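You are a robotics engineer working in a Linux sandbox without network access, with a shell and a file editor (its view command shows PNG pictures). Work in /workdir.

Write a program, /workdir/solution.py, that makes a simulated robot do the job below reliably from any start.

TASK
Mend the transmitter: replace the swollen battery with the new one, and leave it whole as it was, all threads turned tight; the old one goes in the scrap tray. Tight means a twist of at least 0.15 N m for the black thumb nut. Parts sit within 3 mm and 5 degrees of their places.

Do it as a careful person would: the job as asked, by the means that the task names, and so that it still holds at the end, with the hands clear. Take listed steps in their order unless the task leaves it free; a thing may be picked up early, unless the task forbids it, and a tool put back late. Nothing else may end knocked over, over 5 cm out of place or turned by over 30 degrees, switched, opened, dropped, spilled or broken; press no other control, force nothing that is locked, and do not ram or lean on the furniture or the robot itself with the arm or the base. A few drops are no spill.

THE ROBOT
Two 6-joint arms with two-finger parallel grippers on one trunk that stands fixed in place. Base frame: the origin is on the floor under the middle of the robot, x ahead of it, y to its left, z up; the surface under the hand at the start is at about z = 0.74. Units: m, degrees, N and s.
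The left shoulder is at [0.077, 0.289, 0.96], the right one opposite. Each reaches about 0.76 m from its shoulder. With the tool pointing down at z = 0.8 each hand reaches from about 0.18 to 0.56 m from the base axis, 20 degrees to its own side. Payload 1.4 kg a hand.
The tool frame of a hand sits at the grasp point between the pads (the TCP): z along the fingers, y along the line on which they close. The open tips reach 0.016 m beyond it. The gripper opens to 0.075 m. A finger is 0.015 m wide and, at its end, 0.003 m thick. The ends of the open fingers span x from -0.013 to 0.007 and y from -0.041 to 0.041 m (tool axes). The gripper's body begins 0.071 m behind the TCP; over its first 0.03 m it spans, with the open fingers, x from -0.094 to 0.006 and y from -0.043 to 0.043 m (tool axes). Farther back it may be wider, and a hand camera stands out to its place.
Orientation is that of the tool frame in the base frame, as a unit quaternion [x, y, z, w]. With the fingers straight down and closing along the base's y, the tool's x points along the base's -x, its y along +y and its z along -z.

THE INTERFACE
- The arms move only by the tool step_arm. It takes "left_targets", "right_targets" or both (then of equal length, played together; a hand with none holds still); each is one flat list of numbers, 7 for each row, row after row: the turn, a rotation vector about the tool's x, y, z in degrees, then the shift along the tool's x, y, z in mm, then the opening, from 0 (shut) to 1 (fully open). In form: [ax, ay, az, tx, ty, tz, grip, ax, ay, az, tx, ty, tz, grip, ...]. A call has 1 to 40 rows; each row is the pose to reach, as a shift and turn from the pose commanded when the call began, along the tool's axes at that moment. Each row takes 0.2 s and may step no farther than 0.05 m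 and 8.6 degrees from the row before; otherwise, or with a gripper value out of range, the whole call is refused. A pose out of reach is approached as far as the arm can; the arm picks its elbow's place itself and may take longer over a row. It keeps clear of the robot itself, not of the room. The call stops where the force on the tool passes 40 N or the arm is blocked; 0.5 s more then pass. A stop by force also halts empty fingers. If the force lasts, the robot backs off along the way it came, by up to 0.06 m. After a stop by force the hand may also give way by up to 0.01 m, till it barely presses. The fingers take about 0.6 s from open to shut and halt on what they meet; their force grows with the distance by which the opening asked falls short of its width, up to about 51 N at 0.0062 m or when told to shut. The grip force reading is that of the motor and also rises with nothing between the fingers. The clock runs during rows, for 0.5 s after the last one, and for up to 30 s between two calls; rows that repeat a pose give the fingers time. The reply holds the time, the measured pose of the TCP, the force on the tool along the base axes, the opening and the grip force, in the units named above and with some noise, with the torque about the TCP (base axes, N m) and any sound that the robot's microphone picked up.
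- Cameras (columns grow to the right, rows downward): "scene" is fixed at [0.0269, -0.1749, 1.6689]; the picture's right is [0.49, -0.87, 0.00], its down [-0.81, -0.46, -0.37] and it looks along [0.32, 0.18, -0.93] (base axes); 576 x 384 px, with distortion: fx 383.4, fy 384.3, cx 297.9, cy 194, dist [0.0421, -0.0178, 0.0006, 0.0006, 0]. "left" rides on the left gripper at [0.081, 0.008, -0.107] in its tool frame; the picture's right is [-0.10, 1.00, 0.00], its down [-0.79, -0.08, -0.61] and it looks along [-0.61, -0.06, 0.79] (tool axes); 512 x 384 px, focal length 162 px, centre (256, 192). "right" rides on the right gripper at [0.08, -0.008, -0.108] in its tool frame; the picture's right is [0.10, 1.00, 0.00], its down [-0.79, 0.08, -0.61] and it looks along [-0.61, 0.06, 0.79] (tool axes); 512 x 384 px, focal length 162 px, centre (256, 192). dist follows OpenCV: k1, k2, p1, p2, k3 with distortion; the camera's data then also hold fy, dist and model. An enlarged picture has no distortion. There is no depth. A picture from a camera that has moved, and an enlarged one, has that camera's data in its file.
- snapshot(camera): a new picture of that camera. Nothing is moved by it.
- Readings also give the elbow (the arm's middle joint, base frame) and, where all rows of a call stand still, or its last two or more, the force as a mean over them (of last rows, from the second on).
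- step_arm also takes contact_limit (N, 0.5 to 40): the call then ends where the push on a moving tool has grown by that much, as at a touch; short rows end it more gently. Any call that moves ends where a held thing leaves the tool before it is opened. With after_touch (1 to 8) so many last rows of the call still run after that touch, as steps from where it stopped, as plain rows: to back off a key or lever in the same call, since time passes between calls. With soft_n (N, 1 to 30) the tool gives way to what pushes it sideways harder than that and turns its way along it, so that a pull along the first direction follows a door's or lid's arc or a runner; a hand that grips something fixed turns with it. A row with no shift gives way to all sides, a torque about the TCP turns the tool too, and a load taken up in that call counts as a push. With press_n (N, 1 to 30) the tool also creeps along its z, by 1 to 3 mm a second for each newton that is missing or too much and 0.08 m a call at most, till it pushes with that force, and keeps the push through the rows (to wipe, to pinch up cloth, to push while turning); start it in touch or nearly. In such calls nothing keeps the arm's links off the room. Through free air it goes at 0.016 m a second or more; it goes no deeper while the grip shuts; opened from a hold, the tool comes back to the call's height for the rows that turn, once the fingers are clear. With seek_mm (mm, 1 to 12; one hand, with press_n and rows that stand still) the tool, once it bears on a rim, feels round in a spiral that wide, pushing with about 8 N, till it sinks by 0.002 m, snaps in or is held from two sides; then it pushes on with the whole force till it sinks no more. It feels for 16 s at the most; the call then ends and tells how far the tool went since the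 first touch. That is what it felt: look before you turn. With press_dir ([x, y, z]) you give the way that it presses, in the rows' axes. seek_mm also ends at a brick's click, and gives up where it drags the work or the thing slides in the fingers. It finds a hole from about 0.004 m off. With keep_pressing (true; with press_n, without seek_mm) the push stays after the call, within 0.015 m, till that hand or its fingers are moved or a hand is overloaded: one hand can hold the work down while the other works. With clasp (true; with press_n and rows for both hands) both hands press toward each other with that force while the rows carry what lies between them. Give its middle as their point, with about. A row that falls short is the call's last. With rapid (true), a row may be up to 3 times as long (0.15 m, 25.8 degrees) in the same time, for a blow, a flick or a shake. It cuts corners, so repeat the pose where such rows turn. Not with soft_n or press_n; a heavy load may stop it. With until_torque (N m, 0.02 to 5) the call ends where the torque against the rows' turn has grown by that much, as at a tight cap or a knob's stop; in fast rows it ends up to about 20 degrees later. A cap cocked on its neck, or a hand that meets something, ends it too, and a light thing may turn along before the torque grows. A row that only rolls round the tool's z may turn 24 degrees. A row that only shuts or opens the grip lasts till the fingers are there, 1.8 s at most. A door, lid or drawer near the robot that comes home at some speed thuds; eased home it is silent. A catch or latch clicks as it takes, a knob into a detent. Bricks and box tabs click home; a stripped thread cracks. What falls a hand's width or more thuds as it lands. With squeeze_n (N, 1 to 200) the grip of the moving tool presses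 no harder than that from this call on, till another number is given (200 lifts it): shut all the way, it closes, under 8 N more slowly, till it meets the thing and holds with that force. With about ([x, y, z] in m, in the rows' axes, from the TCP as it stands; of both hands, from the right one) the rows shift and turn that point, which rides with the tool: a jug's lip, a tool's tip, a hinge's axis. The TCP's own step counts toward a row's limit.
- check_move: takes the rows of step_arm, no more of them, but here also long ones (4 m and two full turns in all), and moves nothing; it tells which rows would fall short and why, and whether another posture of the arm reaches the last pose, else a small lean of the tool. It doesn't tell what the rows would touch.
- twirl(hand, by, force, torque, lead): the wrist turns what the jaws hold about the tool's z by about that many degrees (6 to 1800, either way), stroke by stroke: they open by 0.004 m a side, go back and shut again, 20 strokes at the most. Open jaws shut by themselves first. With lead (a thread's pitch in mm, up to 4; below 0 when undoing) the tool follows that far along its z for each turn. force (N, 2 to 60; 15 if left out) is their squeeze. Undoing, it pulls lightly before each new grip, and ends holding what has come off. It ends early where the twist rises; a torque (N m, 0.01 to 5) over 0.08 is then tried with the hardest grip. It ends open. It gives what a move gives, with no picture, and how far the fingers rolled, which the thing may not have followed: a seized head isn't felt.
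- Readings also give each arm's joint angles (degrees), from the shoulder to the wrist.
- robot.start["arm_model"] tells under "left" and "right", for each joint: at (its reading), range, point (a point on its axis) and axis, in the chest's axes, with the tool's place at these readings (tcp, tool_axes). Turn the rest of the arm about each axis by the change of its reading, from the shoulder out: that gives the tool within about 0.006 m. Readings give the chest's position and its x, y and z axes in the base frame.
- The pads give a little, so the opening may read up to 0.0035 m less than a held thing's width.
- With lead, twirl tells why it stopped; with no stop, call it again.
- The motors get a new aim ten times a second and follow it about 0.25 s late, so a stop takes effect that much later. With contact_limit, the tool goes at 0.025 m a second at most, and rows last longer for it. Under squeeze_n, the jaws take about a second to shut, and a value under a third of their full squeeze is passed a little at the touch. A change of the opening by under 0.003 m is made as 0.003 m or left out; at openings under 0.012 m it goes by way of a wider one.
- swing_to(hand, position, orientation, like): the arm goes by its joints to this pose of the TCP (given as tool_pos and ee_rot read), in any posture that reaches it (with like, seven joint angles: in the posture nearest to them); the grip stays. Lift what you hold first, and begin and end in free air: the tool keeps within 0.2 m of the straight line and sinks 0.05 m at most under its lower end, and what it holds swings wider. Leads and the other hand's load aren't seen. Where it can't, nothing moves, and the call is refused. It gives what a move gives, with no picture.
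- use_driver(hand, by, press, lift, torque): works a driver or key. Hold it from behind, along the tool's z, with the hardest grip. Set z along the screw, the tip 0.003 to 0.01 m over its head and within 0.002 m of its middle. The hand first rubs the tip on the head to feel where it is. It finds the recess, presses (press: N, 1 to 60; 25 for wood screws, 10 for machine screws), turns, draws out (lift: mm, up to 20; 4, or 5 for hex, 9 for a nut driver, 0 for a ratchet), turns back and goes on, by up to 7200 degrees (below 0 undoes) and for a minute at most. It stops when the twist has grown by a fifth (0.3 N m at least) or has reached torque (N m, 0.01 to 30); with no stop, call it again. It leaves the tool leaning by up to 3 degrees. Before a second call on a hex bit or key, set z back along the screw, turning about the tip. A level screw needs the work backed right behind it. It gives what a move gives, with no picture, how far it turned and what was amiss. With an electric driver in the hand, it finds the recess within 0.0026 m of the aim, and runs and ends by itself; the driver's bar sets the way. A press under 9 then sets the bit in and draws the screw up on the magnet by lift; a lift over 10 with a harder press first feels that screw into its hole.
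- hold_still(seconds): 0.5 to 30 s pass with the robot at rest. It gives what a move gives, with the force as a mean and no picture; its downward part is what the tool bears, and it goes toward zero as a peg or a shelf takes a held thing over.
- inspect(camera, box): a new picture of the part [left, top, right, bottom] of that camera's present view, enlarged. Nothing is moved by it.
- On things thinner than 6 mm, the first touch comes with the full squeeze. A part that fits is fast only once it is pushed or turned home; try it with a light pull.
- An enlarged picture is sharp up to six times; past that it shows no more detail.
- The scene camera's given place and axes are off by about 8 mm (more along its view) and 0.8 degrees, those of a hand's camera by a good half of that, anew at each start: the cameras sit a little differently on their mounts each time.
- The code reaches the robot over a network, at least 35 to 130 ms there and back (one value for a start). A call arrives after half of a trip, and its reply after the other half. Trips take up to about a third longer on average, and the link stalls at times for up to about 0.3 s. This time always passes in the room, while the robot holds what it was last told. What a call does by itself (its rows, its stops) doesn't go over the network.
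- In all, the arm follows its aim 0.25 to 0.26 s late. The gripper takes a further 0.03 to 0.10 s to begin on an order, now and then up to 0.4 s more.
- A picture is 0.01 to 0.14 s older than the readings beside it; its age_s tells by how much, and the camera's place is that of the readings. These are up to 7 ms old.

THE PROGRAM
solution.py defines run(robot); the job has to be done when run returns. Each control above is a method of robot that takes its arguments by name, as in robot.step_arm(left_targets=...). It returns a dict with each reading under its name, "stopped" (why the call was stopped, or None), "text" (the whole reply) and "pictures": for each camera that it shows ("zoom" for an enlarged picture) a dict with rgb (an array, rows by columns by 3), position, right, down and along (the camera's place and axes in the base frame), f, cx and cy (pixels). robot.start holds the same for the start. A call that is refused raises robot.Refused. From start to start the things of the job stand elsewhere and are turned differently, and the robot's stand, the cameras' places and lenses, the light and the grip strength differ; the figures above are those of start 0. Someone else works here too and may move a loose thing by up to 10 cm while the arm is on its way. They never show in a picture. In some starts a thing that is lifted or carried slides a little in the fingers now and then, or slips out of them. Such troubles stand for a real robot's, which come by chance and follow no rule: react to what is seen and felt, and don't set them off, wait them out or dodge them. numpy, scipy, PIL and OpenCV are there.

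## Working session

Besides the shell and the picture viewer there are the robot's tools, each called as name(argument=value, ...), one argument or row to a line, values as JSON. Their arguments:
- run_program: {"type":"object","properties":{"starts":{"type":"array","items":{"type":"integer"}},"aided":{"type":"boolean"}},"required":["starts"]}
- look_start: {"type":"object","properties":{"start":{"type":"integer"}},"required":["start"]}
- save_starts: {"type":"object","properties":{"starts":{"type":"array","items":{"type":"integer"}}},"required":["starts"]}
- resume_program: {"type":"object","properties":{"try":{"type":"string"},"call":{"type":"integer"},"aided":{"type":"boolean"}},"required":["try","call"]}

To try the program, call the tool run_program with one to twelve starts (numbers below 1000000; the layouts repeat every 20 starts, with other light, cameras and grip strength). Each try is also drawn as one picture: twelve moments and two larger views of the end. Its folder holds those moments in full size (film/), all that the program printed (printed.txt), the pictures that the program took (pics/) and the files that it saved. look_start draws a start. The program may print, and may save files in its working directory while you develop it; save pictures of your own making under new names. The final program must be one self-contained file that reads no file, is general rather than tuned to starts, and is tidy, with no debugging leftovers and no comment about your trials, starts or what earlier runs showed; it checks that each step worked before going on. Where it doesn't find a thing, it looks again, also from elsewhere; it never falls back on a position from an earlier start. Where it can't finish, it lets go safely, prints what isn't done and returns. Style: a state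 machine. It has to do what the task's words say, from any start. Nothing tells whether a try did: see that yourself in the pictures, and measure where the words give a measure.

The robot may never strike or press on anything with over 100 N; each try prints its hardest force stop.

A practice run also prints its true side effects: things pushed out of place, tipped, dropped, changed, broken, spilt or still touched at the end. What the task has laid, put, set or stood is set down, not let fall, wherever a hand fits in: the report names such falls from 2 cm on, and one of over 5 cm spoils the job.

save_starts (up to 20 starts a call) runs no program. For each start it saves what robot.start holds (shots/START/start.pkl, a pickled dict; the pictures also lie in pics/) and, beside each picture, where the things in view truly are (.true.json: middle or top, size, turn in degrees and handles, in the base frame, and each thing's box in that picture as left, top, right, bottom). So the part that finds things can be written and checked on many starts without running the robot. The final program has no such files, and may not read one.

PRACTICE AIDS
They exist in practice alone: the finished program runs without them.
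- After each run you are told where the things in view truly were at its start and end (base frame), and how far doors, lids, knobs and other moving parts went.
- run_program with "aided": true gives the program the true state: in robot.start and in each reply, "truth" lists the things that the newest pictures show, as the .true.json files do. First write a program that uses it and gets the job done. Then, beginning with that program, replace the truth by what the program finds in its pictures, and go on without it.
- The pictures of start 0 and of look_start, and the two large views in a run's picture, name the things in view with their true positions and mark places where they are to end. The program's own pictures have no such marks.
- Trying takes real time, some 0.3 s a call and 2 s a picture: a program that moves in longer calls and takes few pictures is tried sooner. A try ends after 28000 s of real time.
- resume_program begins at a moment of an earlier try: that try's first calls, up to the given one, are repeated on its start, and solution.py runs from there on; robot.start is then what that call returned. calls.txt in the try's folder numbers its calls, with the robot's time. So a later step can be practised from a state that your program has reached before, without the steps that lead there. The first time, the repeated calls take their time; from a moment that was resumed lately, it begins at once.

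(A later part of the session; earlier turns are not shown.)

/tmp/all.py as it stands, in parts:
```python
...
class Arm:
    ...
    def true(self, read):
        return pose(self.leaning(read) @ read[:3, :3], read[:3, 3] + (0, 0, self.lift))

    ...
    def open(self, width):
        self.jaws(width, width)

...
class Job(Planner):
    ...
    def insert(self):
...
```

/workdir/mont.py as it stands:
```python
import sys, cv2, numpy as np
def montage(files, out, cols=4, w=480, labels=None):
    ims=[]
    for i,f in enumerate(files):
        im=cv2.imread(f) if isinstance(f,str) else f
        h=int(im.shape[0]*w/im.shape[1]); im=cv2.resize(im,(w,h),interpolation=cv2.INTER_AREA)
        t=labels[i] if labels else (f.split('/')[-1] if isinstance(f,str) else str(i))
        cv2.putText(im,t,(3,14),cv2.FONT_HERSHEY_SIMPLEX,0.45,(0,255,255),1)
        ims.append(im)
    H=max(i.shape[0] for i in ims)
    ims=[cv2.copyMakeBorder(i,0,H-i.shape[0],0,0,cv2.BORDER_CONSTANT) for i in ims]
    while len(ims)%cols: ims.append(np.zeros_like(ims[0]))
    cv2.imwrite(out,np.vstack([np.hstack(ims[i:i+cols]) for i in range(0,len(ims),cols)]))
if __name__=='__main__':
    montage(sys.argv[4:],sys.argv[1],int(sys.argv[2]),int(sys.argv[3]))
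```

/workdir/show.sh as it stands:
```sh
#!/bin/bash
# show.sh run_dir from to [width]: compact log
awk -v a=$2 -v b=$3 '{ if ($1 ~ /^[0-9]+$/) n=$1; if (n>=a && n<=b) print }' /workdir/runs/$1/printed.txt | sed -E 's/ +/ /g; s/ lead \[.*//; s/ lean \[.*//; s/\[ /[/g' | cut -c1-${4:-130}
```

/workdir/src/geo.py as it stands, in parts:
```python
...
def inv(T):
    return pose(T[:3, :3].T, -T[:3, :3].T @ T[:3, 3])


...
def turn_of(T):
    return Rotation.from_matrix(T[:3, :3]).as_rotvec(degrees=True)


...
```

```bash
cd /workdir && cat t/base.py && python3 - <<'E'
import sys,pickle
sys.path.insert(0,'src')
import numpy as np
from geo import *
np.set_printoptions(precision=2,suppress=True,linewidth=220)
out,mount=pickle.load(open('runs/022_start18/stair.pkl','rb'))
a0,q0,j0,r0,s0=out[0]
print(q0,j0)
for k,(a,q,j,r,s) in enumerate(out):
    j=np.array(j); 
    line_=f'{k:2d} aim {a-a0} q {q-q0} j {j-np.array(j0)}'
    print(line_)
E
```

```text
import sys; sys.path.insert(0,'/workdir/src')
import builtins
src=''.join(l for f in ('geo','see','arm','things','job','dbg') if __import__('os').path.exists(f'/workdir/src/{f}.py') for l in open(f'/workdir/src/{f}.py') if not l.startswith(('from geo ','from see ','from arm ','from things ')))
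exec(compile(src,'all','exec'))
def sheet(ims,cols,w,path='/workdir/m.png'):
    ims=[cv2.resize(i,(w,w*3//4),interpolation=cv2.INTER_AREA) for i in ims]
    while len(ims)%cols: ims.append(ims[0]*0)
    cv2.imwrite(path,np.vstack([np.hstack(ims[i:i+cols]) for i in range(0,len(ims),cols)]))
def logged(e):
    v=View.__new__(View); v.rgb=cv2.imdecode(e['rgb'],1); v.f=e['f']; v.centre=e['centre']; v.size=np.array(v.rgb.shape[1::-1]); v.blurs={}
    return v
import json,glob
def things(k):
    out={}
    for f in sorted(glob.glob(f'/workdir/shots/{k%20}/pics/*.true.json')):
        d=json.load(open(f)); d=d if isinstance(d,list) else d.get('things',d)
        for t in d: out.setdefault(t['name'],t)
    return out
def true_pose(k,name):
    d=things(k).get(name)
    return d and flat(d['centre'][0]*1000,d['centre'][1]*1000,740,d['yaw'])
[  1.01  24.94 100.89  41.8    0.11 -26.67] [-1.0, 25.0, 0.0, 114.7, 41.7, 90.2, -26.6]
 0 aim [0. 0. 0. 0. 0. 0.] q [0. 0. 0. 0. 0. 0.] j [0. 0. 0. 0. 0. 0. 0.]
 1 aim [ 0.07 -0.14  0.11  0.1   0.1   0.1 ] q [-0.04  0.03 -0.01 -0.04  0.11  0.04] j [0. 0. 0. 0. 0. 0. 0.]
 2 aim [ 0.14 -0.28  0.22  0.2   0.2   0.2 ] q [-0.01  0.04  0.04 -0.13  0.22  0.24] j [0.  0.  0.  0.  0.  0.2 0.3]
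 3 aim [ 0.21 -0.42  0.33  0.3   0.3   0.3 ] q [ 0.04  0.04  0.03 -0.12  0.22  0.33] j [0.  0.  0.  0.  0.  0.2 0.3]
 4 aim [ 0.28 -0.56  0.44  0.4   0.4   0.4 ] q [ 0.07  0.03  0.05 -0.13  0.22  0.29] j [-0.1  0.   0.   0.   0.   0.2  0.3]
 5 aim [ 0.35 -0.7   0.55  0.5   0.5   0.5 ] q [ 0.02  0.07  0.28 -0.12  0.52  0.57] j [-0.1  0.   0.   0.3  0.   0.3  0.4]
 6 aim [ 0.42 -0.84  0.66  0.6   0.6   0.6 ] q [0.13 0.03 0.25 0.16 0.57 0.71] j [-0.1  0.   0.   0.3  0.2  0.5  0.6]
 7 aim [ 0.49 -0.98  0.77  0.7   0.7   0.7 ] q [ 0.12 -0.01  0.42  0.03  0.57  0.72] j [-0.1  0.   0.   0.4  0.1  0.5  0.6]
 8 aim [ 0.56 -1.12  0.88  0.8   0.8   0.8 ] q [ 0.13 -0.14  0.59  0.2   0.74  0.83] j [-0.2 -0.2  0.   0.5  0.3  0.6  0.7]
 9 aim [ 0.63 -1.26  0.99  0.9   0.9   0.9 ] q [ 0.26 -0.17  0.57  0.38  0.66  0.7 ] j [-0.2 -0.2  0.   0.5  0.5  0.6  0.7]
10 aim [ 0.7 -1.4  1.1  1.   1.   1. ] q [ 0.34 -0.22  0.45  0.89  0.74  0.73] j [-0.3 -0.3  0.   0.5  0.9  0.7  0.8]
11 aim [ 0.77 -1.54  1.21  1.1   1.1   1.1 ] q [ 0.2  -0.54  0.65  0.71  1.01  0.99] j [-0.2 -0.5  0.   0.5  0.9  0.9  0.9]
12 aim [ 0.84 -1.68  1.32  1.2   1.2   1.2 ] q [ 0.36 -0.46  0.5   1.25  1.    1.2 ] j [-0.3 -0.6  0.   0.6  1.3  1.   1.2]
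13 aim [ 0.77 -1.54  1.21  1.1   1.1   1.1 ] q [ 0.37 -0.45  0.49  1.25  1.    1.3 ] j [-0.3 -0.6  0.   0.6  1.3  1.   1.3]
14 aim [ 0.7 -1.4  1.1  1.   1.   1. ] q [ 0.37 -0.47  0.52  1.13  0.98  1.18] j [-0.4 -0.6  0.   0.6  1.2  0.9  1.1]
15 aim [ 0.63 -1.26  0.99  0.9   0.9   0.9 ] q [ 0.4  -0.55  0.61  1.01  0.95  1.15] j [-0.4 -0.6  0.   0.6  1.1  0.9  1.1]
16 aim [ 0.56 -1.12  0.88  0.8   0.8   0.8 ] q [ 0.12 -0.59  0.67  0.99  0.95  1.18] j [-0.1 -0.6  0.   0.6  1.1  0.9  1.1]
17 aim [ 0.49 -0.98  0.77  0.7   0.7   0.7 ] q [ 0.08 -0.6   0.69  0.85  1.03  1.22] j [-0.1 -0.6  0.   0.6  1.   0.9  1.1]
18 aim [ 0.42 -0.84  0.66  0.6   0.6   0.6 ] q [ 0.14 -0.61  0.69  0.76  0.9   0.69] j [-0.1 -0.6  0.   0.6  0.9  0.8  0.7]
19 aim [ 0.35 -0.7   0.55  0.5   0.5   0.5 ] q [ 0.17 -0.6   0.68  0.76  0.9   0.79] j [-0.2 -0.6  0.   0.6  0.9  0.8  0.7]
20 aim [ 0.28 -0.56  0.44  0.4   0.4   0.4 ] q [ 0.19 -0.56  0.65  0.68  0.76  0.77] j [-0.2 -0.6  0.   0.6  0.8  0.6  0.7]
21 aim [ 0.21 -0.42  0.33  0.3   0.3   0.3 ] q [ 0.29 -0.59  0.7   0.56  0.63  0.55] j [-0.3 -0.6  0.   0.5  0.7  0.6  0.5]
22 aim [ 0.14 -0.28  0.22  0.2   0.2   0.2 ] q [ 0.2  -0.49  0.5   0.67  0.63  0.62] j [-0.1 -0.6  0.   0.5  0.7  0.6  0.5]
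23 aim [ 0.07 -0.14  0.11  0.1   0.1   0.1 ] q [ 0.12 -0.37  0.37  0.45  0.57  0.59] j [-0.1 -0.4  0.   0.4  0.5  0.5  0.5]
24 aim [-0.  0.  0.  0. -0.  0.] q [ 0.1  -0.22  0.3   0.26  0.55  0.61] j [-0.1 -0.3  0.   0.3  0.3  0.4  0.5]
25 aim [-0.07  0.14 -0.11 -0.1  -0.1  -0.1 ] q [ 0.06 -0.12  0.28  0.17  0.55  0.64] j [ 0.  -0.2  0.   0.3  0.3  0.4  0.5]
26 aim [-0.14  0.28 -0.22 -0.2  -0.2  -0.2 ] q [ 0.02 -0.1   0.26 -0.04  0.5   0.21] j [ 0.  -0.2  0.   0.3  0.   0.4  0.2]
27 aim [-0.21  0.42 -0.33 -0.3  -0.3  -0.3 ] q [-0.16  0.04  0.13 -0.05  0.49  0.28] j [0.2 0.  0.  0.1 0.  0.4 0.2]
28 aim [-0.28  0.56 -0.44 -0.4  -0.4  -0.4 ] q [-0.15  0.34 -0.22 -0.09 -0.12  0.15] j [ 0.2  0.3  0.  -0.2 -0.1 -0.2  0.1]
29 aim [-0.35  0.7  -0.55 -0.5  -0.5  -0.5 ] q [-0.19  0.28 -0.09 -0.74 -0.14 -0.29] j [ 0.2  0.3  0.  -0.2 -0.6 -0.2 -0.3]
30 aim [-0.42  0.84 -0.66 -0.6  -0.6  -0.6 ] q [-0.28  0.4  -0.22 -0.62 -0.11 -0.3 ] j [ 0.3  0.3  0.  -0.2 -0.6 -0.2 -0.3]
31 aim [-0.49  0.98 -0.77 -0.7  -0.7  -0.7 ] q [-0.48  0.44 -0.28 -0.49 -0.08 -0.22] j [ 0.5  0.3  0.  -0.2 -0.5 -0.2 -0.3]
32 aim [-0.56  1.12 -0.88 -0.8  -0.8  -0.8 ] q [-0.48  0.8  -0.49 -0.62 -0.2  -0.22] j [ 0.5  0.8  0.  -0.5 -0.5 -0.3 -0.3]
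33 aim [-0.63  1.26 -0.99 -0.9  -0.9  -0.9 ] q [-0.48  1.08 -0.79 -0.6  -0.2  -0.22] j [ 0.5  1.   0.  -0.8 -0.5 -0.3 -0.3]
34 aim [-0.7  1.4 -1.1 -1.  -1.  -1. ] q [-0.61  0.99 -0.7  -0.9  -0.39 -0.56] j [ 0.6  1.   0.  -0.8 -0.8 -0.5 -0.6]
35 aim [-0.77  1.54 -1.21 -1.1  -1.1  -1.1 ] q [-0.67  1.3  -0.69 -1.09 -0.47 -0.61] j [ 0.7  1.3  0.  -0.8 -0.9 -0.5 -0.6]
36 aim [-0.84  1.68 -1.32 -1.2  -1.2  -1.2 ] q [-0.69  1.39 -0.84 -1.28 -0.89 -0.95] j [ 0.7  1.3  0.  -0.8 -1.3 -1.  -1. ]
37 aim [-0.77  1.54 -1.21 -1.1  -1.1  -1.1 ] q [-0.73  1.34 -0.77 -1.31 -0.77 -1.03] j [ 0.7  1.3  0.  -0.8 -1.2 -0.9 -1.1]
38 aim [-0.7  1.4 -1.1 -1.  -1.  -1. ] q [-0.66  1.4  -0.9  -1.11 -0.86 -0.99] j [ 0.7  1.3  0.  -0.8 -1.2 -0.9 -1. ]
39 aim [-0.63  1.26 -0.99 -0.9  -0.9  -0.9 ] q [-0.61  1.37 -0.86 -1.12 -0.86 -0.93] j [ 0.7  1.3  0.  -0.9 -1.1 -0.9 -1. ]
40 aim [-0.56  1.12 -0.88 -0.8  -0.8  -0.8 ] q [-0.63  1.29 -0.76 -1.28 -0.77 -0.9 ] j [ 0.6  1.3  0.  -0.8 -1.2 -0.9 -1. ]
41 aim [-0.49  0.98 -0.77 -0.7  -0.7  -0.7 ] q [-0.66  1.34 -0.83 -1.21 -0.53 -0.51] j [ 0.6  1.3  0.  -0.8 -1.2 -0.7 -0.7]
42 aim [-0.42  0.84 -0.66 -0.6  -0.6  -0.6 ] q [-0.61  1.33 -0.82 -1.18 -0.64 -0.68] j [ 0.6  1.3  0.  -0.8 -1.2 -0.7 -0.7]
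43 aim [-0.35  0.7  -0.55 -0.5  -0.5  -0.5 ] q [-0.52  1.31 -0.81 -1.17 -0.64 -0.65] j [ 0.5  1.2  0.  -0.8 -1.1 -0.7 -0.7]
44 aim [-0.28  0.56 -0.44 -0.4  -0.4  -0.4 ] q [-0.4   1.37 -0.77 -0.68 -0.61 -0.66] j [ 0.4  1.3  0.  -0.7 -0.7 -0.7 -0.7]
45 aim [-0.21  0.42 -0.33 -0.3  -0.3  -0.3 ] q [-0.4   1.27 -0.68 -0.67 -0.61 -0.66] j [ 0.4  1.2  0.  -0.7 -0.6 -0.7 -0.7]
46 aim [-0.14  0.28 -0.22 -0.2  -0.2  -0.2 ] q [-0.36  1.28 -0.63 -0.68 -0.36 -0.59] j [ 0.4  1.2  0.  -0.6 -0.6 -0.5 -0.6]
47 aim [-0.07  0.14 -0.11 -0.1  -0.1  -0.1 ] q [-0.3   1.05 -0.33 -0.61 -0.44 -0.65] j [ 0.3  1.   0.  -0.3 -0.6 -0.5 -0.7]
48 aim [0. 0. 0. 0. 0. 0.] q [-0.32  0.66 -0.02 -0.58 -0.22 -0.26] j [ 0.3  0.5  0.   0.  -0.6 -0.3 -0.3]
49 aim [ 0.07 -0.14  0.11  0.1   0.1   0.1 ] q [-0.24  0.65 -0.03 -0.45 -0.2  -0.24] j [ 0.2  0.5  0.   0.  -0.4 -0.3 -0.3]
50 aim [ 0.14 -0.28  0.22  0.2   0.2   0.2 ] q [-0.23  0.43  0.14 -0.54 -0.11 -0.25] j [ 0.2  0.4  0.   0.1 -0.4 -0.2 -0.3]
51 aim [ 0.21 -0.42  0.33  0.3   0.3   0.3 ] q [-0.01  0.52  0.09 -0.36 -0.06  0.12] j [ 0.   0.4  0.   0.1 -0.2 -0.1  0.1]
52 aim [ 0.28 -0.56  0.44  0.4   0.4   0.4 ] q [ 0.21  0.43  0.09 -0.27 -0.05  0.01] j [-0.2  0.4  0.   0.1 -0.3 -0.1  0. ]
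53 aim [ 0.35 -0.7   0.55  0.5   0.5   0.5 ] q [ 0.18  0.39  0.12 -0.17  0.55  0.3 ] j [-0.1  0.3  0.   0.1 -0.1  0.5  0.2]
54 aim [ 0.42 -0.84  0.66  0.6   0.6   0.6 ] q [ 0.14  0.1   0.31 -0.08  0.55  0.23] j [-0.1  0.1  0.   0.2  0.   0.5  0.2]
55 aim [ 0.49 -0.98  0.77  0.7   0.7   0.7 ] q [0.15 0.   0.42 0.01 0.68 0.81] j [-0.2  0.   0.   0.4  0.1  0.6  0.8]
56 aim [ 0.56 -1.12  0.88  0.8   0.8   0.8 ] q [ 0.13 -0.24  0.65  0.01  0.68  0.82] j [-0.1 -0.2  0.   0.6  0.1  0.6  0.8]
57 aim [ 0.63 -1.26  0.99  0.9   0.9   0.9 ] q [ 0.24 -0.15  0.6   0.2   0.74  0.83] j [-0.2 -0.2  0.   0.6  0.2  0.7  0.8]
58 aim [ 0.7 -1.4  1.1  1.   1.   1. ] q [ 0.24 -0.32  0.57  0.39  0.74  0.83] j [-0.2 -0.4  0.   0.6  0.4  0.7  0.8]
59 aim [ 0.77 -1.54  1.21  1.1   1.1   1.1 ] q [ 0.35 -0.35  0.67  0.53  0.9   1.2 ] j [-0.3 -0.5  0.   0.7  0.5  0.8  1.1]
60 aim [ 0.84 -1.68  1.32  1.2   1.2   1.2 ] q [ 0.42 -0.47  0.79  0.53  0.9   1.13] j [-0.4 -0.5  0.   0.8  0.6  0.9  1.2]
61 aim [ 0.56 -1.12  0.88  0.8   0.8   0.8 ] q [ 0.31 -0.51  0.85  0.39  0.87  1.12] j [-0.3 -0.5  0.   0.8  0.5  0.8  1.1]
62 aim [ 0.28 -0.56  0.44  0.4   0.4   0.4 ] q [ 0.13 -0.35  0.63  0.48  0.76  1.06] j [-0.2 -0.5  0.   0.7  0.5  0.6  0.9]
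63 aim [0. 0. 0. 0. 0. 0.] q [ 0.06 -0.13  0.17  0.27  0.66  0.65] j [ 0.  -0.1  0.   0.   0.4  0.6  0.6]
64 aim [-0.28  0.56 -0.44 -0.4  -0.4  -0.4 ] q [-0.17  0.41 -0.29 -0.29  0.19  0.17] j [ 0.2  0.3  0.  -0.3 -0.2  0.   0.1]
65 aim [-0.56  1.12 -0.88 -0.8  -0.8  -0.8 ] q [-0.53  1.1  -0.78 -0.57  0.05 -0.3 ] j [ 0.5  1.   0.  -0.8 -0.5 -0.1 -0.3]
66 aim [-0.84  1.68 -1.32 -1.2  -1.2  -1.2 ] q [-0.59  1.3  -0.84 -1.38 -0.58 -0.58] j [ 0.6  1.2  0.  -0.8 -1.4 -0.6 -0.6]
67 aim [-1.12  2.24 -1.76 -1.6  -1.6  -1.6 ] q [-1.1   2.03 -1.13 -1.57 -0.64 -0.91] j [ 1.1  2.   0.  -1.2 -1.4 -0.8 -1. ]
68 aim [-0.84  1.68 -1.32 -1.2  -1.2  -1.2 ] q [-0.9   1.95 -1.09 -1.64 -0.66 -0.99] j [ 0.9  1.9  0.  -1.2 -1.5 -0.8 -1. ]
69 aim [-0.56  1.12 -0.88 -0.8  -0.8  -0.8 ] q [-0.81  1.95 -1.09 -1.41 -0.61 -0.83] j [ 0.8  1.9  0.  -1.2 -1.3 -0.7 -1. ]
70 aim [-0.28  0.56 -0.44 -0.4  -0.4  -0.4 ] q [-0.76  1.32 -0.6  -1.22 -0.36 -0.53] j [ 0.7  1.3  0.  -0.6 -1.2 -0.5 -0.6]
71 aim [0. 0. 0. 0. 0. 0.] q [-0.38  0.88 -0.16 -1.03 -0.2  -0.21] j [ 0.4  0.8  0.  -0.2 -0.9 -0.3 -0.3]
72 aim [ 0.28 -0.56  0.44  0.4   0.4   0.4 ] q [-0.25  0.21  0.2  -0.26  0.38  0.36] j [ 0.2  0.2  0.   0.1 -0.1  0.2  0.4]
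73 aim [ 0.56 -1.12  0.88  0.8   0.8   0.8 ] q [ 0.16 -0.05  0.18  0.46  0.49  0.66] j [-0.1  0.   0.   0.1  0.6  0.3  0.6]
74 aim [ 0.84 -1.68  1.32  1.2   1.2   1.2 ] q [ 0.37 -0.68  0.89  0.61  1.02  0.93] j [-0.3 -0.7  0.   0.8  0.7  0.9  0.9]
75 aim [ 1.12 -2.24  1.76  1.6   1.6   1.6 ] q [ 0.47 -1.12  1.    1.14  1.64  1.68] j [-0.5 -1.2  0.   1.   1.2  1.4  1.6]
76 aim [-0.84  1.68 -1.32 -1.2  -1.2  -1.2 ] q [-1.12  1.05 -0.53 -1.27 -0.31 -0.3 ] j [ 1.1  1.   0.  -0.5 -1.2 -0.5 -0.4]
77 aim [ 0.84 -1.68  1.32  1.2   1.2   1.2 ] q [ 0.36 -0.63  0.7   0.86  1.04  0.95] j [-0.4 -0.7  0.   0.7  0.9  0.9  0.9]
78 aim [-0.63  1.26 -0.99 -0.9  -0.9  -0.9 ] q [-0.63  0.77 -0.41 -0.58 -0.06 -0.07] j [ 0.6  0.7  0.  -0.4 -0.5 -0.1 -0.2]
79 aim [ 0.63 -1.26  0.99  0.9   0.9   0.9 ] q [ 0.13 -0.84  0.63  0.76  0.6   0.58] j [-0.2 -0.9  0.   0.7  0.8  0.5  0.5]
```

```bash
cd /workdir && python3 - <<'E'
import sys,pickle
sys.path.insert(0,'src')
import numpy as np
from geo import *
np.set_printoptions(precision=2,suppress=True,linewidth=220)
out,mount=pickle.load(open('runs/022_start18/stair.pkl','rb'))
a0,q0,j0,r0,s0=out[0]
H=r0@mount@s0
for k,(a,q,j,r,s) in enumerate(out):
    if s is None: continue
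    t=H@inv(s)@inv(mount)
    P=np.array([0,0,60.])
    print(k,'read',r[:3,3]-r0[:3,3],turn_of(r@inv(r0)),' cam',t[:3,3]-r0[:3,3],turn_of(t@inv(r0)),' diff',t[:3,3]-r[:3,3])
E
sed -n 1,12p runs/022_start18/calls.txt | cut -c1-250; tail -5 runs/022_start18/calls.txt | cut -c1-250
```

```text
0 read [0. 0. 0.] [0. 0. 0.]  cam [ 0. -0. -0.] [ 0. -0. -0.]  diff [ 0. -0. -0.]
2 read [ 0.1  0.4 -0.3] [ 0.23 -0.05  0.22]  cam [-0.11  0.26  0.07] [ 0.15 -0.    0.23]  diff [-0.21 -0.14  0.37]
4 read [ 0.   0.8 -0.3] [ 0.23 -0.05  0.36]  cam [-0.16  0.32  0.02] [0.1  0.05 0.24]  diff [-0.16 -0.48  0.32]
6 read [-2.8  1.8 -0.5] [0.58 0.46 0.83]  cam [-2.65  0.71 -0.47] [0.42 0.38 0.61]  diff [ 0.15 -1.09  0.03]
8 read [-4.8  2.1 -0.5] [0.75 0.65 0.94]  cam [-4.48  1.07 -0.41] [0.51 0.62 0.71]  diff [ 0.32 -1.03  0.09]
10 read [-6.6  3.2  0.8] [0.74 1.13 1.05]  cam [-6.38  1.77  0.81] [0.63 1.05 0.77]  diff [ 0.22 -1.43  0.01]
12 read [-8.   3.7  2.2] [1.02 1.3  1.52]  cam [-7.72  2.5   2.49] [0.89 1.18 1.24]  diff [ 0.28 -1.2   0.29]
14 read [-7.6  3.7  2.1] [0.99 1.19 1.52]  cam [-7.77  2.75  2.5 ] [0.91 1.12 1.27]  diff [-0.17 -0.95  0.4 ]
16 read [-7.6  2.4  2.1] [0.97 1.08 1.27]  cam [-7.8   2.71  2.51] [0.95 1.14 1.27]  diff [-0.2   0.31  0.41]
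18 read [-6.6  2.7  1.9] [0.91 0.85 0.8 ]  cam [-6.98  2.74  2.37] [0.81 0.94 0.88]  diff [-0.38  0.04  0.47]
20 read [-6.1  2.5  1.7] [0.77 0.77 0.94]  cam [-6.48  2.39  2.23] [0.73 0.84 0.89]  diff [-0.38 -0.11  0.53]
22 read [-5.2  2.3  1.7] [0.64 0.68 0.8 ]  cam [-5.88  2.39  2.18] [0.6  0.77 0.73]  diff [-0.68  0.09  0.48]
24 read [-2.8  1.6  0.6] [0.56 0.35 0.69]  cam [-3.37  1.94  1.12] [0.57 0.39 0.72]  diff [-0.57  0.34  0.52]
26 read [-1.4  1.4 -0.1] [0.5  0.12 0.22]  cam [-1.86  1.9   0.43] [0.51 0.14 0.31]  diff [-0.46  0.5   0.53]
28 read [ 1.  -1.2 -1.1] [-0.11  0.03  0.  ]  cam [ 0.55 -0.76 -0.65] [-0.07  0.02  0.01]  diff [-0.45  0.44  0.45]
30 read [ 3.3 -1.5 -1.8] [-0.11 -0.45 -0.58]  cam [ 2.42 -1.06 -1.19] [-0.1  -0.35 -0.43]  diff [-0.88  0.44  0.61]
32 read [ 4.1 -2.8 -3. ] [-0.2  -0.31 -0.69]  cam [ 3.4  -2.62 -2.49] [-0.16 -0.24 -0.7 ]  diff [-0.7   0.18  0.51]
34 read [ 6.4 -3.8 -3.6] [-0.39 -0.62 -1.16]  cam [ 5.85 -3.77 -3.24] [-0.45 -0.53 -1.13]  diff [-0.55  0.03  0.36]
36 read [ 8.  -5.4 -5.6] [-0.89 -0.74 -1.63]  cam [ 7.16 -5.12 -5.24] [-0.91 -0.65 -1.58]  diff [-0.84  0.28  0.36]
38 read [ 7.7 -5.1 -5.3] [-0.87 -0.63 -1.63]  cam [ 7.2  -5.38 -5.12] [-0.91 -0.67 -1.65]  diff [-0.5  -0.28  0.18]
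40 read [ 7.7 -4.8 -5.3] [-0.78 -0.77 -1.52]  cam [ 7.27 -5.27 -5.06] [-1.01 -0.66 -1.66]  diff [-0.43 -0.47  0.24]
42 read [ 7.5 -4.4 -5.2] [-0.64 -0.68 -1.27]  cam [ 7.1  -5.2  -5.08] [-0.76 -0.66 -1.36]  diff [-0.4  -0.8   0.12]
44 read [ 4.9 -3.3 -5.1] [-0.62 -0.1  -1.05]  cam [ 4.46 -5.06 -4.91] [-0.67 -0.18 -1.33]  diff [-0.44 -1.76  0.19]
46 read [ 4.1 -2.4 -5. ] [-0.37 -0.03 -0.94]  cam [ 3.52 -4.29 -4.79] [-0.63 -0.01 -1.27]  diff [-0.58 -1.89  0.21]
48 read [ 1.1 -2.1 -3.6] [-0.23  0.05 -0.58]  cam [ 0.85 -3.53 -3.24] [-0.38  0.05 -0.84]  diff [-0.25 -1.43  0.36]
50 read [ 0.4 -1.3 -2.9] [-0.12  0.03 -0.47]  cam [ 0.18 -2.64 -2.78] [-0.27  0.11 -0.69]  diff [-0.22 -1.34  0.12]
52 read [-0.7  0.9 -2.5] [-0.06  0.25  0.22]  cam [-0.78 -0.83 -2.45] [-0.11  0.19 -0.  ]  diff [-0.08 -1.73  0.05]
54 read [-2.2  2.1 -1.2] [0.55 0.34 0.35]  cam [-2.02  0.81 -1.05] [0.45 0.3  0.17]  diff [ 0.18 -1.29  0.15]
56 read [-4.2  2.  -0.4] [0.7  0.43 0.94]  cam [-3.93  0.87 -0.57] [0.51 0.47 0.67]  diff [ 0.27 -1.13 -0.17]
58 read [-5.1  2.7  0.5] [0.75 0.65 1.05]  cam [-4.99  1.39  0.54] [0.59 0.57 0.74]  diff [ 0.11 -1.31  0.04]
60 read [-6.9  3.8  0.8] [0.92 0.85 1.52]  cam [-6.65  2.35  0.88] [0.86 0.76 1.25]  diff [ 0.25 -1.45  0.08]
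61 read [-6.6  3.2  0.7] [0.89 0.74 1.41]  cam [-6.76  2.37  0.93] [0.83 0.79 1.27]  diff [-0.16 -0.83  0.23]
62 read [-5.8  2.   0.6] [0.78 0.77 1.16]  cam [-6.2   2.13  1.01] [0.74 0.7  1.1 ]  diff [-0.4   0.13  0.41]
63 read [-2.2  1.7  0.6] [0.67 0.32 0.69]  cam [-2.74  2.06  1.  ] [0.68 0.38 0.76]  diff [-0.54  0.36  0.4 ]
64 read [ 2.1 -0.4 -1.3] [ 0.2  -0.16 -0.  ]  cam [ 1.46  0.18 -0.6 ] [ 0.1  -0.13 -0.03]  diff [-0.64  0.58  0.7 ]
65 read [ 5.1 -2.3 -3.5] [ 0.05 -0.25 -0.83]  cam [ 4.64 -2.02 -3.23] [-0.04 -0.24 -0.69]  diff [-0.46  0.28  0.27]
66 read [ 8.5 -4.2 -5.1] [-0.58 -0.93 -1.16]  cam [ 7.62 -3.84 -4.54] [-0.57 -0.86 -1.04]  diff [-0.88  0.36  0.56]
67 read [ 9.6 -6.8 -8. ] [-0.65 -0.68 -1.99]  cam [ 8.72 -6.44 -7.52] [-0.68 -0.5  -1.94]  diff [-0.88  0.36  0.48]
68 read [ 9.8 -5.8 -7.8] [-0.67 -0.79 -1.88]  cam [ 8.97 -6.38 -7.5 ] [-0.8  -0.55 -1.95]  diff [-0.83 -0.58  0.3 ]
69 read [ 8.8 -5.3 -7.6] [-0.62 -0.57 -1.63]  cam [ 8.54 -6.4  -7.57] [-0.73 -0.45 -1.94]  diff [-0.26 -1.1   0.03]
70 read [ 6.2 -4.5 -5.7] [-0.37 -0.51 -1.28]  cam [ 5.75 -6.12 -5.94] [-0.57 -0.38 -1.57]  diff [-0.45 -1.62 -0.24]
71 read [ 3.3 -2.3 -4.6] [-0.2  -0.31 -0.58]  cam [ 2.77 -4.03 -4.26] [-0.36 -0.23 -0.87]  diff [-0.53 -1.73  0.34]
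72 read [-0.8 -0.4 -1.6] [0.39 0.15 0.11]  cam [-1.32 -2.13 -1.17] [ 0.21  0.25 -0.09]  diff [-0.52 -1.73  0.43]
73 read [-3.3  1.7  0.3] [0.5  0.59 0.8 ]  cam [-3.04  0.22  0.07] [0.28 0.56 0.46]  diff [ 0.26 -1.48 -0.23]
74 read [-7.3  4.   1.6] [1.03 0.83 1.27]  cam [-6.84  2.59  1.77] [0.83 0.83 0.94]  diff [ 0.46 -1.41  0.17]
75 read [-9.5  5.7  4. ] [1.67 1.03 2.09]  cam [-9.37  4.43  4.15] [1.38 0.96 1.82]  diff [ 0.13 -1.27  0.15]
76 read [ 6.7 -6.4 -4.6] [-0.31 -0.76 -1.41]  cam [ 5.84 -6.21 -4.54] [-0.41 -0.68 -1.3 ]  diff [-0.86  0.19  0.06]
77 read [-7.2  4.   2.1] [1.05 0.94 1.27]  cam [-6.79  2.66  2.27] [0.9  0.86 0.97]  diff [ 0.41 -1.34  0.17]
78 read [ 3.5 -3.3 -3. ] [-0.06 -0.22 -0.7 ]  cam [ 2.65 -2.74 -2.5 ] [-0.06 -0.09 -0.67]  diff [-0.85  0.56  0.5 ]
79 read [-5.6  1.9  3. ] [0.61 0.57 0.69]  cam [-5.34  0.99  3.26] [0.51 0.44 0.52]  diff [ 0.26 -0.91  0.26]
1 0.1 s inspect
2 3.7 s step_arm
3 3.8 s snapshot
4 3.9 s inspect
5 8.0 s step_arm
6 8.1 s snapshot
7 8.2 s inspect
8 11.8 s step_arm
9 12.1 s snapshot
10 12.2 s inspect
11 12.6 s inspect
12 16.1 s step_arm
372 449.7 s inspect
373 450.5 s step_arm
374 450.6 s inspect
375 451.4 s step_arm
376 451.5 s inspect
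```

```bash
cd /workdir && ls runs/021_start0/ck_*insert* runs/021_start8/ck_*insert* runs/021_start18/ck_*insert*; n=$(ls runs/021_start0/ck_*insert* | tail -1 | sed -E 's/.*ck_0*([0-9]+)_.*/\1/'); ./show.sh 021_start0 $((n-8)) $((n+80)) 170 | tail -70
```

```text
runs/021_start0/ck_0346_insert.pkl
runs/021_start0/ck_0405_insert.pkl
runs/021_start0/ck_0458_insert.pkl
runs/021_start18/ck_0320_insert.pkl
runs/021_start18/ck_0417_insert.pkl
runs/021_start18/ck_0479_insert.pkl
runs/021_start18/ck_0518_insert.pkl
runs/021_start8/ck_0336_insert.pkl
runs/021_start8/ck_0375_insert.pkl
runs/021_start8/ck_0425_insert.pkl
runs/021_start8/ck_0456_insert.pkl
 490 . l t645 [340.9 49.2 816.3 y-147.3 t20.3] F [-0.6 1.9 -0.5] Mz -0.02 w15.6
 491 fit transmitter q=0.97 d [2.8 -0.2 -3.1] [-0.1 -1.5 -0.9] at [350.1 49.2 736.9 y-57.9 t1.5]
 491 align face plate [-3.6 -0.8 21.3 y0.9 t1.9] [3.1 1.7 2.6]
 492 . l t647 [344.1 45.9 818.4 y-148.3 t20.5] F [-1.7 1.7 -0.1] Mz 0.02 w15.6
 493 fit transmitter q=0.98 d [0.2 0.2 -0.3] [-0.1 -0. -0. ] at [349.4 51.0 739.7 y-57.9 t0.1]
 493 align face plate [1.0 -0.1 20.6 y0.2 t1.4] [1.2 0.2 1.6]
 494 . l t648 [344.6 47.2 817.6 y-148.1 t20.4] F [-0.4 -1.2 -1. ] Mz 0.01 w15.6
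 495 fit transmitter q=0.99 d [-0.3 2. 0.5] [0.4 -0.3 0.3] at [351.2 52.5 740.5 y-57.6 t0.5]
 495 align face plate [0.7 -0.8 19.1 y0.1 t1.6] [0.8 0.9 3.1]
 496 . l t649 [344.4 47.9 817.0 y-147.8 t20.1] F [1.2 -1.2 -1.8] Mz -0.01 w15.6
 497 fit transmitter q=1.00 d [0.3 -0.4 -0.6] [-0.2 -0. -0. ] at [350.3 52.1 739.4 y-57.6 t0.2]
 497 align face plate [0.4 -0.4 19.5 y0.1 t0.4] [0.4 0.5 1.5]
 498 . l t650 [344.7 47.9 819.5 y-147.6 t20.5] F [1.1 -1.4 -0.9] Mz 0.02 w15.6
 499 fit transmitter q=1.00 d [0.1 0.1 -0.5] [-0.3 -0. 0.1] at [350.7 52.3 739.5 y-57.6 t0.3]
 499 align face plate [0.6 -0.4 21.9 y0.1 t0.7] [0.7 0.5 0.9]
 500 . l t652 [346.0 48.4 819.0 y-147.5 t20.5] F [1.6 -1.5 -0.8] Mz 0.01 w15.6
 501 fit transmitter q=1.00 d [-0. -0.3 -0. ] [0.1 0.1 -0.1] at [350.8 52.4 740.0 y-57.7 t0.2]
 501 align face plate [0.9 1.2 20.9 y0.2 t0.7] [1.1 1.4 0.7]
 502 . l t653 [345.5 48.7 818.9 y-147.7 t20.5] F [1.4 -1.2 -1.2] Mz 0.02 w15.6
 503 fit transmitter q=0.99 d [-0. -0.1 0. ] [0.1 0. 0. ] at [350.7 52.2 740.0 y-57.6 t0.1]
 503 align face plate [0.4 1.1 20.8 y-0.0 t0.5] [0.4 1.2 0.5]
 504 . l t654 [344.2 48.3 818.6 y-148.0 t19.9] F [0.5 -2. -1.6] Mz 0.02 w15.6
 505 fit transmitter q=0.98 d [-0.1 0. -0.2] [0. -0.2 -0. ] at [350.6 52.1 739.8 y-57.7 t0.2]
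 505 align face plate [0.4 -0.4 20.6 y-0.3 t0.3] [0.1 0.7 0.5]
 506 . l t656 [343.5 48.6 818.1 y-148.0 t19.7] F [1.6 -1.1 -0.6] Mz 0.0 w15.6
 507 fit transmitter q=0.99 d [0.2 -0. 0.2] [0.1 0.1 -0. ] at [350.4 52.2 740.2 y-57.7 t0.1]
 507 align face plate [-0.5 -0.8 19.7 y-0.3 t0.6] [0.7 1.1 1. ]
 508 . l t657 [344.8 49.3 818.5 y-147.7 t20.0] F [1.1 -1.9 -0.1] Mz -0.01 w15.6
 509 fit transmitter q=0.99 d [-0. 0.8 -0.7] [-0.2 -0.2 0.1] at [351.0 52.5 739.3 y-57.6 t0.3]
 truth white face plate [346. 42. 804.] yaw -55.0 tilt 2 rel [-1.4 0.6 64. ]
 511 . l t659 [344.4 48.9 807.8 y-147.6 t20.0] F [-1.7 0.9 -0.4] Mz -0.03 w15.6
 511 sunk 13 -3.33
 truth white face plate [346. 42. 793.] yaw -55.0 tilt 2 rel [-1.4 0.6 53. ]
 513 . l t661 [344.6 49.3 801.9 y-148.0 t20.2] F [-0.7 -2.5 5.4] Mz 0.14 w15.6
 513 sunk 0 3.79
 truth white face plate [347. 42. 787.] yaw -55.0 tilt 1 rel [-0.8 1.5 47. ]
 515 . l t662 [343.6 49.9 817.9 y-148.1 t20.0] F [0.2 -0.3 -1.4] Mz 0.01 w15.6
 516 fit transmitter q=0.93 d [-2.1 -1.8 2.9] [-0.1 1.4 0.4] at [348.6 53.7 742.9 y-57.2 t1.4]
 517 fit face plate q=1.00 d [-0. 0. 0.] [0.1 0. 0.1] at [349.9 53.4 790.9 y-57.6 t0.7]
 517 align face plate [-0.9 0.8 16.9 y-0.4 t0.7] [1.2 1.2 4.5]
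 518 . l t664 [341.9 49.8 818.2 y-147.5 t19.9] F [-0.5 -0.2 -1.9] Mz -0.01 w15.6
 519 fit transmitter q=0.98 d [2.4 -0.3 -1.8] [-0.1 -1.1 -0.6] at [350.7 50.0 738.2 y-57.8 t1.1]
 519 align face plate [-3.3 -0.6 21.9 y0.4 t1.0] [3.1 1. 2.5]
 520 . l t665 [342.9 48.2 819.8 y-148.5 t20.1] F [-1.3 1.3 -1.3] Mz 0.05 w15.6
 521 fit transmitter q=0.98 d [0.3 -0.2 -0.1] [0.2 -0. -0.1] at [350.0 51.1 739.9 y-57.9 t0.2]
 521 align face plate [-1.5 -0.2 21.8 y-0.1 t0.8] [1.5 0.3 2.2]
 522 . l t666 [343.9 47.1 817.6 y-148.1 t20.0] F [-0.9 0.9 -0.2] Mz -0.01 w15.6
 523 fit transmitter q=0.99 d [0. -0.2 -0.7] [-0.3 -0.1 0. ] at [349.6 50.8 739.3 y-57.9 t0.3]
 523 align face plate [0.1 0.0 20.1 y0.2 t0.6] [0.3 0.2 1.2]
 truth white face plate [347. 41. 803.] yaw -55.0 tilt 2 rel [-0. 0.9 63. ]
 525 . l t668 [343.2 48.3 807.2 y-148.1 t19.9] F [-0.6 -1.1 -0.7] Mz 0.0 w15.6
 525 sunk 13 -3.99
 truth white face plate [346. 41. 792.] yaw -55.0 tilt 2 rel [-0.6 0.1 52. ]
 527 . l t670 [343.8 48.1 802.4 y-148.1 t19.8] F [-0.9 -0.8 4. ] Mz 0.05 w15.6
 527 sunk 0 4.21
 truth white face plate [346. 41. 788.] yaw -55.0 tilt 2 rel [-0.6 0.1 48. ]
 529 . l t671 [342.5 48.2 818.5 y-148.1 t19.6] F [-2.2 1.7 -1.8] Mz -0.03 w15.6
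 530 fit transmitter q=0.96 d [-0.4 0.7 0.7] [0.5 0.1 0.2] at [350.3 51.9 740.7 y-57.7 t0.5]
 531 fit face plate q=0.99 d [-0. 0. 0.] [0.1 -0. -0. ] at [348.2 51.8 793.6 y-57.8 t0.8]
 531 align face plate [-1.1 -1.1 19.6 y-0.1 t0.8] [1.2 1.2 0.4]
 532 . l t673 [343.6 48.9 818.8 y-148.1 t19.2] F [-1.2 0.4 -2. ] Mz 0.02 w15.6
 533 fit transmitter q=0.98 d [0. 0.8 0.2] [-0.1 -0.1 -0. ] at [350.5 51.8 740.2 y-57.7 t0.2]
 533 align face plate [-1.1 -0.6 20.4 y-0.1 t0.7] [1.1 0.7 0.7]
 534 . l t674 [344.7 48.1 819.3 y-148.0 t19.4] F [0.6 -0.4 -1.2] Mz 0.03 w15.6
 535 fit transmitter q=1.00 d [0.1 0. -0.8] [-0.6 0. 0.1] at [350.5 51.9 739.2 y-57.6 t0.6]
 535 align face plate [0.1 -0.7 21.9 y-0.1 t0.2] [0.1 0.8 1.6]
 536 . l t675 [347.2 48.4 818.8 y-147.9 t20.2] F [-0.5 0.4 0.3] Mz 0.02 w15.6
 537 fit transmitter q=1.00 d [-0.7 0.6 -0. ] [0.2 0.1 -0. ] at [351.4 53.3 740.0 y-57.7 t0.2]
 537 align face plate [1.9 1.3 20.7 y-0.1 t0.1] [1.9 1.4 0.3]
 538 . l t677 [344.7 49.5 818.3 y-148.0 t19.4] F [-1.2 -0.3 -1. ] Mz 0.01 w15.6
```

```bash
cd /workdir && ./show.sh 021_start0 448 490 170 | grep -v " \. l" | head -30; cd runs/021_start0; ls fit_04[5-9]* fit_05[01]* | tr '\n' ' '; python3 - <<'E'
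import json,glob
d=json.load(open('/workdir/shots/0/pics/'+sorted(f.split('/')[-1] for f in glob.glob('/workdir/shots/0/pics/*scene*.true.json'))[0]))
d=d if isinstance(d,list) else d.get('things',d)
for t in d: print({k:v for k,v in t.items() if k!='box'})
E
```

```text
 449 fit face plate q=1.00 d [0.4 0. -0.6] [-0.2 0.1 -0.3] at [343.7 279.4 739.4 y-150.2 t0.2]
 453 == lift t=617 cpu=20 face plate seat
 455 fit face plate q=1.00 d [-0.3 -1.6 -0.2] [-0. 0. 0.3] at [342.0 281.5 766.4 y-149.6 t0.4]
 455 == carry t=619 cpu=20 face plate seat
 457 fit face plate q=1.00 d [0. -0. 0.] [-0. -0. 0.] at [342.6 51.4 816.2 y-57.7 t0.3]
 458 fit transmitter q=0.67 d [-24.9 6.1 -4.8] [0.7 5.1 1.3] at [338.3 73.5 735.2 y-56.1 t5.2]
 458 == insert t=624 cpu=20 face plate seat
 460 fit transmitter q=0.74 d [5. -0.5 6.1] [-0.6 0.3 0.6] at [344.9 60.5 746.1 y-55.5 t0.7]
 461 fit face plate q=1.00 d [0.1 -0.1 -0. ] [-0.1 -0.2 -0. ] at [343.4 59.5 798.9 y-56.3 t1.8]
 461 align face plate [-0.6 -2.7 24.9 y-0.8 t1.8] [1.2 3.6 6.2]
 463 fit transmitter q=0.75 d [1.6 -0.2 -1.7] [-0.9 2. 0.7] at [346.6 59.2 738.3 y-54.8 t2.2]
 463 align face plate [0.9 -0.9 27.2 y-0.7 t3.3] [0.6 1.7 9.6]
 465 fit transmitter q=0.86 d [6.9 -3.9 4.6] [-1.5 0.9 0.2] at [350.1 49.7 744.6 y-54.6 t1.7]
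 465 align face plate [-1.4 1.1 23.5 y-0.2 t2.9] [1.6 1.4 5.3]
 467 fit transmitter q=0.99 d [5.6 -1.7 -0.1] [-0.4 -6.4 -3.1] at [354.5 44.3 739.9 y-57.6 t6.4]
 467 align face plate [4.1 -0.6 25.1 y3.2 t5.6] [6.7 4. 10.3]
 469 fit transmitter q=1.00 d [1.5 1.1 -2.3] [0.1 -0.7 0. ] at [351.5 51.7 737.7 y-57.6 t0.7]
 469 align face plate [-2.0 0.4 23.7 y-0.0 t0.6] [2. 0.4 3.9]
 471 fit transmitter q=0.96 d [-0.3 0.3 0.9] [0.7 0.1 0.1] at [351.0 52.9 740.9 y-57.6 t0.7]
 471 align face plate [-0.7 0.1 14.4 y0.2 t1.6] [0.5 0.4 6. ]
 473 fit transmitter q=1.00 d [0.7 -1.3 -0.7] [-0.2 -0.1 -0.4] at [349.5 51.0 739.3 y-57.9 t0.2]
 473 align face plate [-0.7 1.0 21.3 y0.2 t0.1] [0.6 1.1 0.8]
 475 fit transmitter q=0.99 d [0.1 -0.5 -0.4] [-0.4 -0.1 0. ] at [349.3 50.9 739.6 y-57.9 t0.4]
 475 align face plate [-0.9 0.7 20.9 y0.1 t0.4] [0.8 0.9 0.1]
 477 fit transmitter q=0.99 d [-0. 0.2 0.6] [0.5 0.1 0.1] at [349.9 51.4 740.6 y-57.8 t0.5]
 477 align face plate [-0.5 -0.5 20.2 y-0.0 t0.2] [0.6 0.5 0.3]
 479 fit transmitter q=0.99 d [0.2 0.1 -0.4] [-0.2 -0.1 -0.1] at [349.6 50.7 739.6 y-58.0 t0.2]
 479 align face plate [-0.5 -0.0 20.7 y-0.0 t0.2] [0.5 0. 0.1]
 481 fit transmitter q=0.99 d [-0. -0.3 -0.1] [-0.2 0. 0. ] at [349.5 50.9 739.9 y-58.0 t0.2]
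 truth white face plate [346. 42. 804.] yaw -55.0 tilt 1 rel [-1.4 0.6 64. ]
fit_0455_faceplate.jpg fit_0457_faceplate.jpg fit_0458_transmitter.jpg fit_0460_transmitter.jpg fit_0461_faceplate.jpg fit_0463_transmitter.jpg fit_0465_transmitter.jpg fit_0467_transmitter.jpg fit_0469_transmitter.jpg fit_0471_transmitter.jpg fit_0473_transmitter.jpg fit_0475_transmitter.jpg fit_0477_transmitter.jpg fit_0479_transmitter.jpg fit_0481_transmitter.jpg fit_0488_transmitter.jpg fit_0489_faceplate.jpg fit_0491_transmitter.jpg fit_0493_transmitter.jpg fit_0495_transmitter.jpg fit_0497_transmitter.jpg fit_0499_transmitter.jpg fit_0501_transmitter.jpg fit_0503_transmitter.jpg fit_0505_transmitter.jpg fit_0507_transmitter.jpg fit_0509_transmitter.jpg fit_0516_transmitter.jpg fit_0517_faceplate.jpg fit_0519_transmitter.jpg {'name': 'transmitter housing', 'centre': [0.392, 0.073, 0.766], 'size': [0.194, 0.205, 0.052], 'yaw': -52.0, 'tilt': 0, 'foot_top_z': [0.74, 0.792]}
{'name': 'screen board', 'centre': [0.362, 0.05, 0.774], 'size': [0.056, 0.117, 0.016], 'yaw': -52.0, 'tilt': 0, 'foot_top_z': [0.765, 0.782]}
{'name': 'orange key pad', 'centre': [0.337, 0.03, 0.776], 'size': [0.046, 0.024, 0.017], 'yaw': -52.0, 'tilt': 0, 'foot_top_z': [0.767, 0.784]}
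{'name': 'white face plate', 'centre': [0.362, 0.05, 0.785], 'size': [0.19, 0.13, 0.023], 'yaw': -52.0, 'tilt': 0, 'foot_top_z': [0.774, 0.797]}
{'name': 'new battery', 'centre': [0.463, -0.201, 0.749], 'size': [0.036, 0.07, 0.018], 'yaw': 60.0, 'tilt': 0, 'foot_top_z': [0.74, 0.758]}
{'name': 'black thumb nut', 'centre': [0.293, 0.074, 0.786], 'size': [0.023, 0.023, 0.014], 'yaw': -52.0, 'tilt': 0, 'foot_top_z': [0.779, 0.793]}
{'name': 'black thumb nut', 'centre': [0.369, -0.024, 0.786], 'size': [0.023, 0.023, 0.014], 'yaw': -52.0, 'tilt': 0, 'foot_top_z': [0.779, 0.793]}
{'name': 'blue stick knob', 'centre': [0.339, 0.105, 0.79], 'size': [0.025, 0.025, 0.018], 'yaw': -52.0, 'tilt': 0, 'foot_top_z': [0.781, 0.799]}
{'name': 'blue stick knob', 'centre': [0.411, 0.014, 0.79], 'size': [0.025, 0.025, 0.018], 'yaw': -52.0, 'tilt': 0, 'foot_top_z': [0.781, 0.799]}
{'name': 'scrap', 'top': [0.285, -0.22, 0.744], 'size': [0.124, 0.104], 'yaw': -90.0}
{'name': 'scrap tray', 'centre': [0.285, -0.22, 0.754], 'size': [0.13, 0.11, 0.028], 'yaw': -90.0, 'tilt': 0, 'foot_top_z': [0.74, 0.768]}
{'name': 'leaflet', 'centre': [0.682, 0.009, 0.873], 'size': [0.42, 0.193, 0.265], 'yaw': -95.0, 'tilt': 0, 'foot_top_z': [0.74, 1.005]}
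```

```bash
cd /workdir/runs/021_start0 && python3 ../../mont.py /workdir/m.png 3 500 fit_0458_transmitter.jpg fit_0460_transmitter.jpg fit_0467_transmitter.jpg fit_0473_transmitter.jpg fit_0491_transmitter.jpg fit_0517_faceplate.jpg; cd ../021_start8;  ls fit_04[5-9]* | tr '\n' ' '; cd /workdir; ./show.sh 021_start8 418 470 170 | grep -v " \. l" | head -60
```

```text
fit_0453_faceplate.jpg fit_0455_faceplate.jpg fit_0456_transmitter.jpg fit_0458_transmitter.jpg fit_0459_faceplate.jpg fit_0461_transmitter.jpg fit_0463_transmitter.jpg fit_0465_transmitter.jpg fit_0467_transmitter.jpg fit_0472_transmitter.jpg fit_0473_transmitter.jpg  420 == lift t=556 cpu=16 face plate seat
 422 fit face plate q=0.99 d [-0.3 -0. 0.4] [0.1 0. 0.1] at [415.1 380.2 763.5 y0.3 t0.9]
 422 == carry t=558 cpu=16 face plate seat
 424 fit face plate q=0.97 d [-0. 0. -0.1] [-0. -0. 0.] at [406.5 169.4 817.6 y-81.9 t0.1]
 425 fit transmitter q=0.95 d [0.2 0.4 0.7] [-0.2 -1.6 -0.5] at [408.1 169.1 740.7 y-82.5 t1.6]
 425 == insert t=563 cpu=16 face plate seat
 427 fit transmitter q=0.64 d [-1.4 1.2 0.5] [0.4 0. 0.3] at [409.0 173.4 740.5 y-82.1 t0.4]
 428 fit face plate q=1.00 d [0. -0. 0.] [0. 0. -0.] at [406.4 172.2 797.7 y-82.1 t0.6]
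 428 align face plate [0.8 -2.1 23.7 y-0.0 t0.6] [0.8 2.1 3.9]
 430 fit transmitter q=0.58 d [-0.3 0.1 0.6] [-0. 0.3 0.1] at [408.5 173.6 740.6 y-82.0 t0.3]
 431 fit transmitter q=0.46 d [3. 0.5 23.2] [3.9 8. 3.7] at [409.3 170.4 763.2 y-78.1 t8.9]
insert: the transmitter is not where it was
 431 == recover t=566 cpu=17 face plate seat
 432 == carry t=568 cpu=17 face plate table
 434 fit face plate q=1.00 d [-0. -0. 0.] [-0. 0. 0.] at [419.8 419.2 776.6 y-59.7 t0.1]
 434 == set_down t=572 cpu=17 face plate table
 438 ground 1.09
 438 == release t=576 cpu=17 face plate table
 441 fit face plate q=1.00 d [1.3 -1.3 -2.3] [-1.6 0.7 -0.2] at [419.7 418.5 738.8 y-59.9 t1.7]
 441 == plan t=578 cpu=17 face plate table
 441 plan face plate seat 12.00 left [-0.0 -8.0 24.5 y-90.0 t20.0] seat
 441 == approach t=578 cpu=17 face plate seat
 443 fit face plate q=1.00 d [-0.2 -0.5 -0.2] [-0.1 0. -0. ] at [420.9 418.5 739.8 y-59.9 t0.1]
 443 == pick t=580 cpu=17 face plate seat
 445 fit face plate q=1.00 d [-1.8 0.9 -0.1] [0. -0.1 0.2] at [420.9 420.5 739.9 y-59.7 t0.1]
 451 == lift t=589 cpu=17 face plate seat
 453 fit face plate q=1.00 d [0. -0. -0.] [0.1 0.1 0. ] at [413.9 418.5 761.8 y-59.6 t1.2]
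 453 == carry t=591 cpu=17 face plate seat
 455 fit face plate q=0.96 d [-0. 0. -0.] [-0. -0. 0.] at [408.1 173.7 817.1 y-81.8 t0.1]
 456 fit transmitter q=0.68 d [21.3 -2. 4.7] [-0.7 -9.2 -3.5] at [409.4 151.9 744.7 y-85.6 t9.2]
 456 == insert t=595 cpu=18 face plate seat
 458 fit transmitter q=0.83 d [-16.8 0.7 -1.2] [0.3 7.7 3.4] at [408.3 184.3 738.8 y-82.2 t7.7]
 459 fit face plate q=0.99 d [0. -0. 0.] [-0. 0. -0.] at [407.5 167.4 801.2 y-85.4 t6.9]
 459 align face plate [5.4 -2.3 27.2 y-3.2 t6.9] [3.7 5.6 14.6]
 461 fit transmitter q=0.60 d [0.4 0.3 0.8] [1. 0.6 0. ] at [409.4 172.7 740.8 y-82.2 t1.2]
 461 align face plate [-0.7 -1.2 17.5 y-0.0 t1.5] [0.7 1.2 3.3]
 463 fit transmitter q=0.67 d [0.4 1.4 1.7] [1.6 -0.1 -0.1] at [409.6 171.5 741.7 y-82.3 t1.6]
 463 align face plate [-1.1 -0.7 17.3 y0.1 t1.9] [1. 0.8 2.4]
 465 fit transmitter q=0.61 d [-0.2 -0.2 -0.6] [-0.2 -0. 0. ] at [407.4 171.6 739.4 y-82.2 t0.2]
 465 align face plate [-1.0 -1.6 21.4 y-0.1 t1.6] [1. 1.6 2.8]
 467 fit transmitter q=0.96 d [0.6 0.6 1.3] [0.8 -0.2 -0.1] at [408.3 171.1 741.3 y-82.3 t0.8]
 467 align face plate [-0.0 0.1 20.1 y-0.1 t1.0] [0.1 0.2 0.5]
 truth white face plate [408. 173. 808.] yaw -85.0 tilt 2 rel [-0.3 -0.6 68. ]
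 469 sunk 13 3.02
 truth white face plate [404. 175. 805.] yaw -85.0 tilt 2 rel [-2.7 -4.4 65. ]
```

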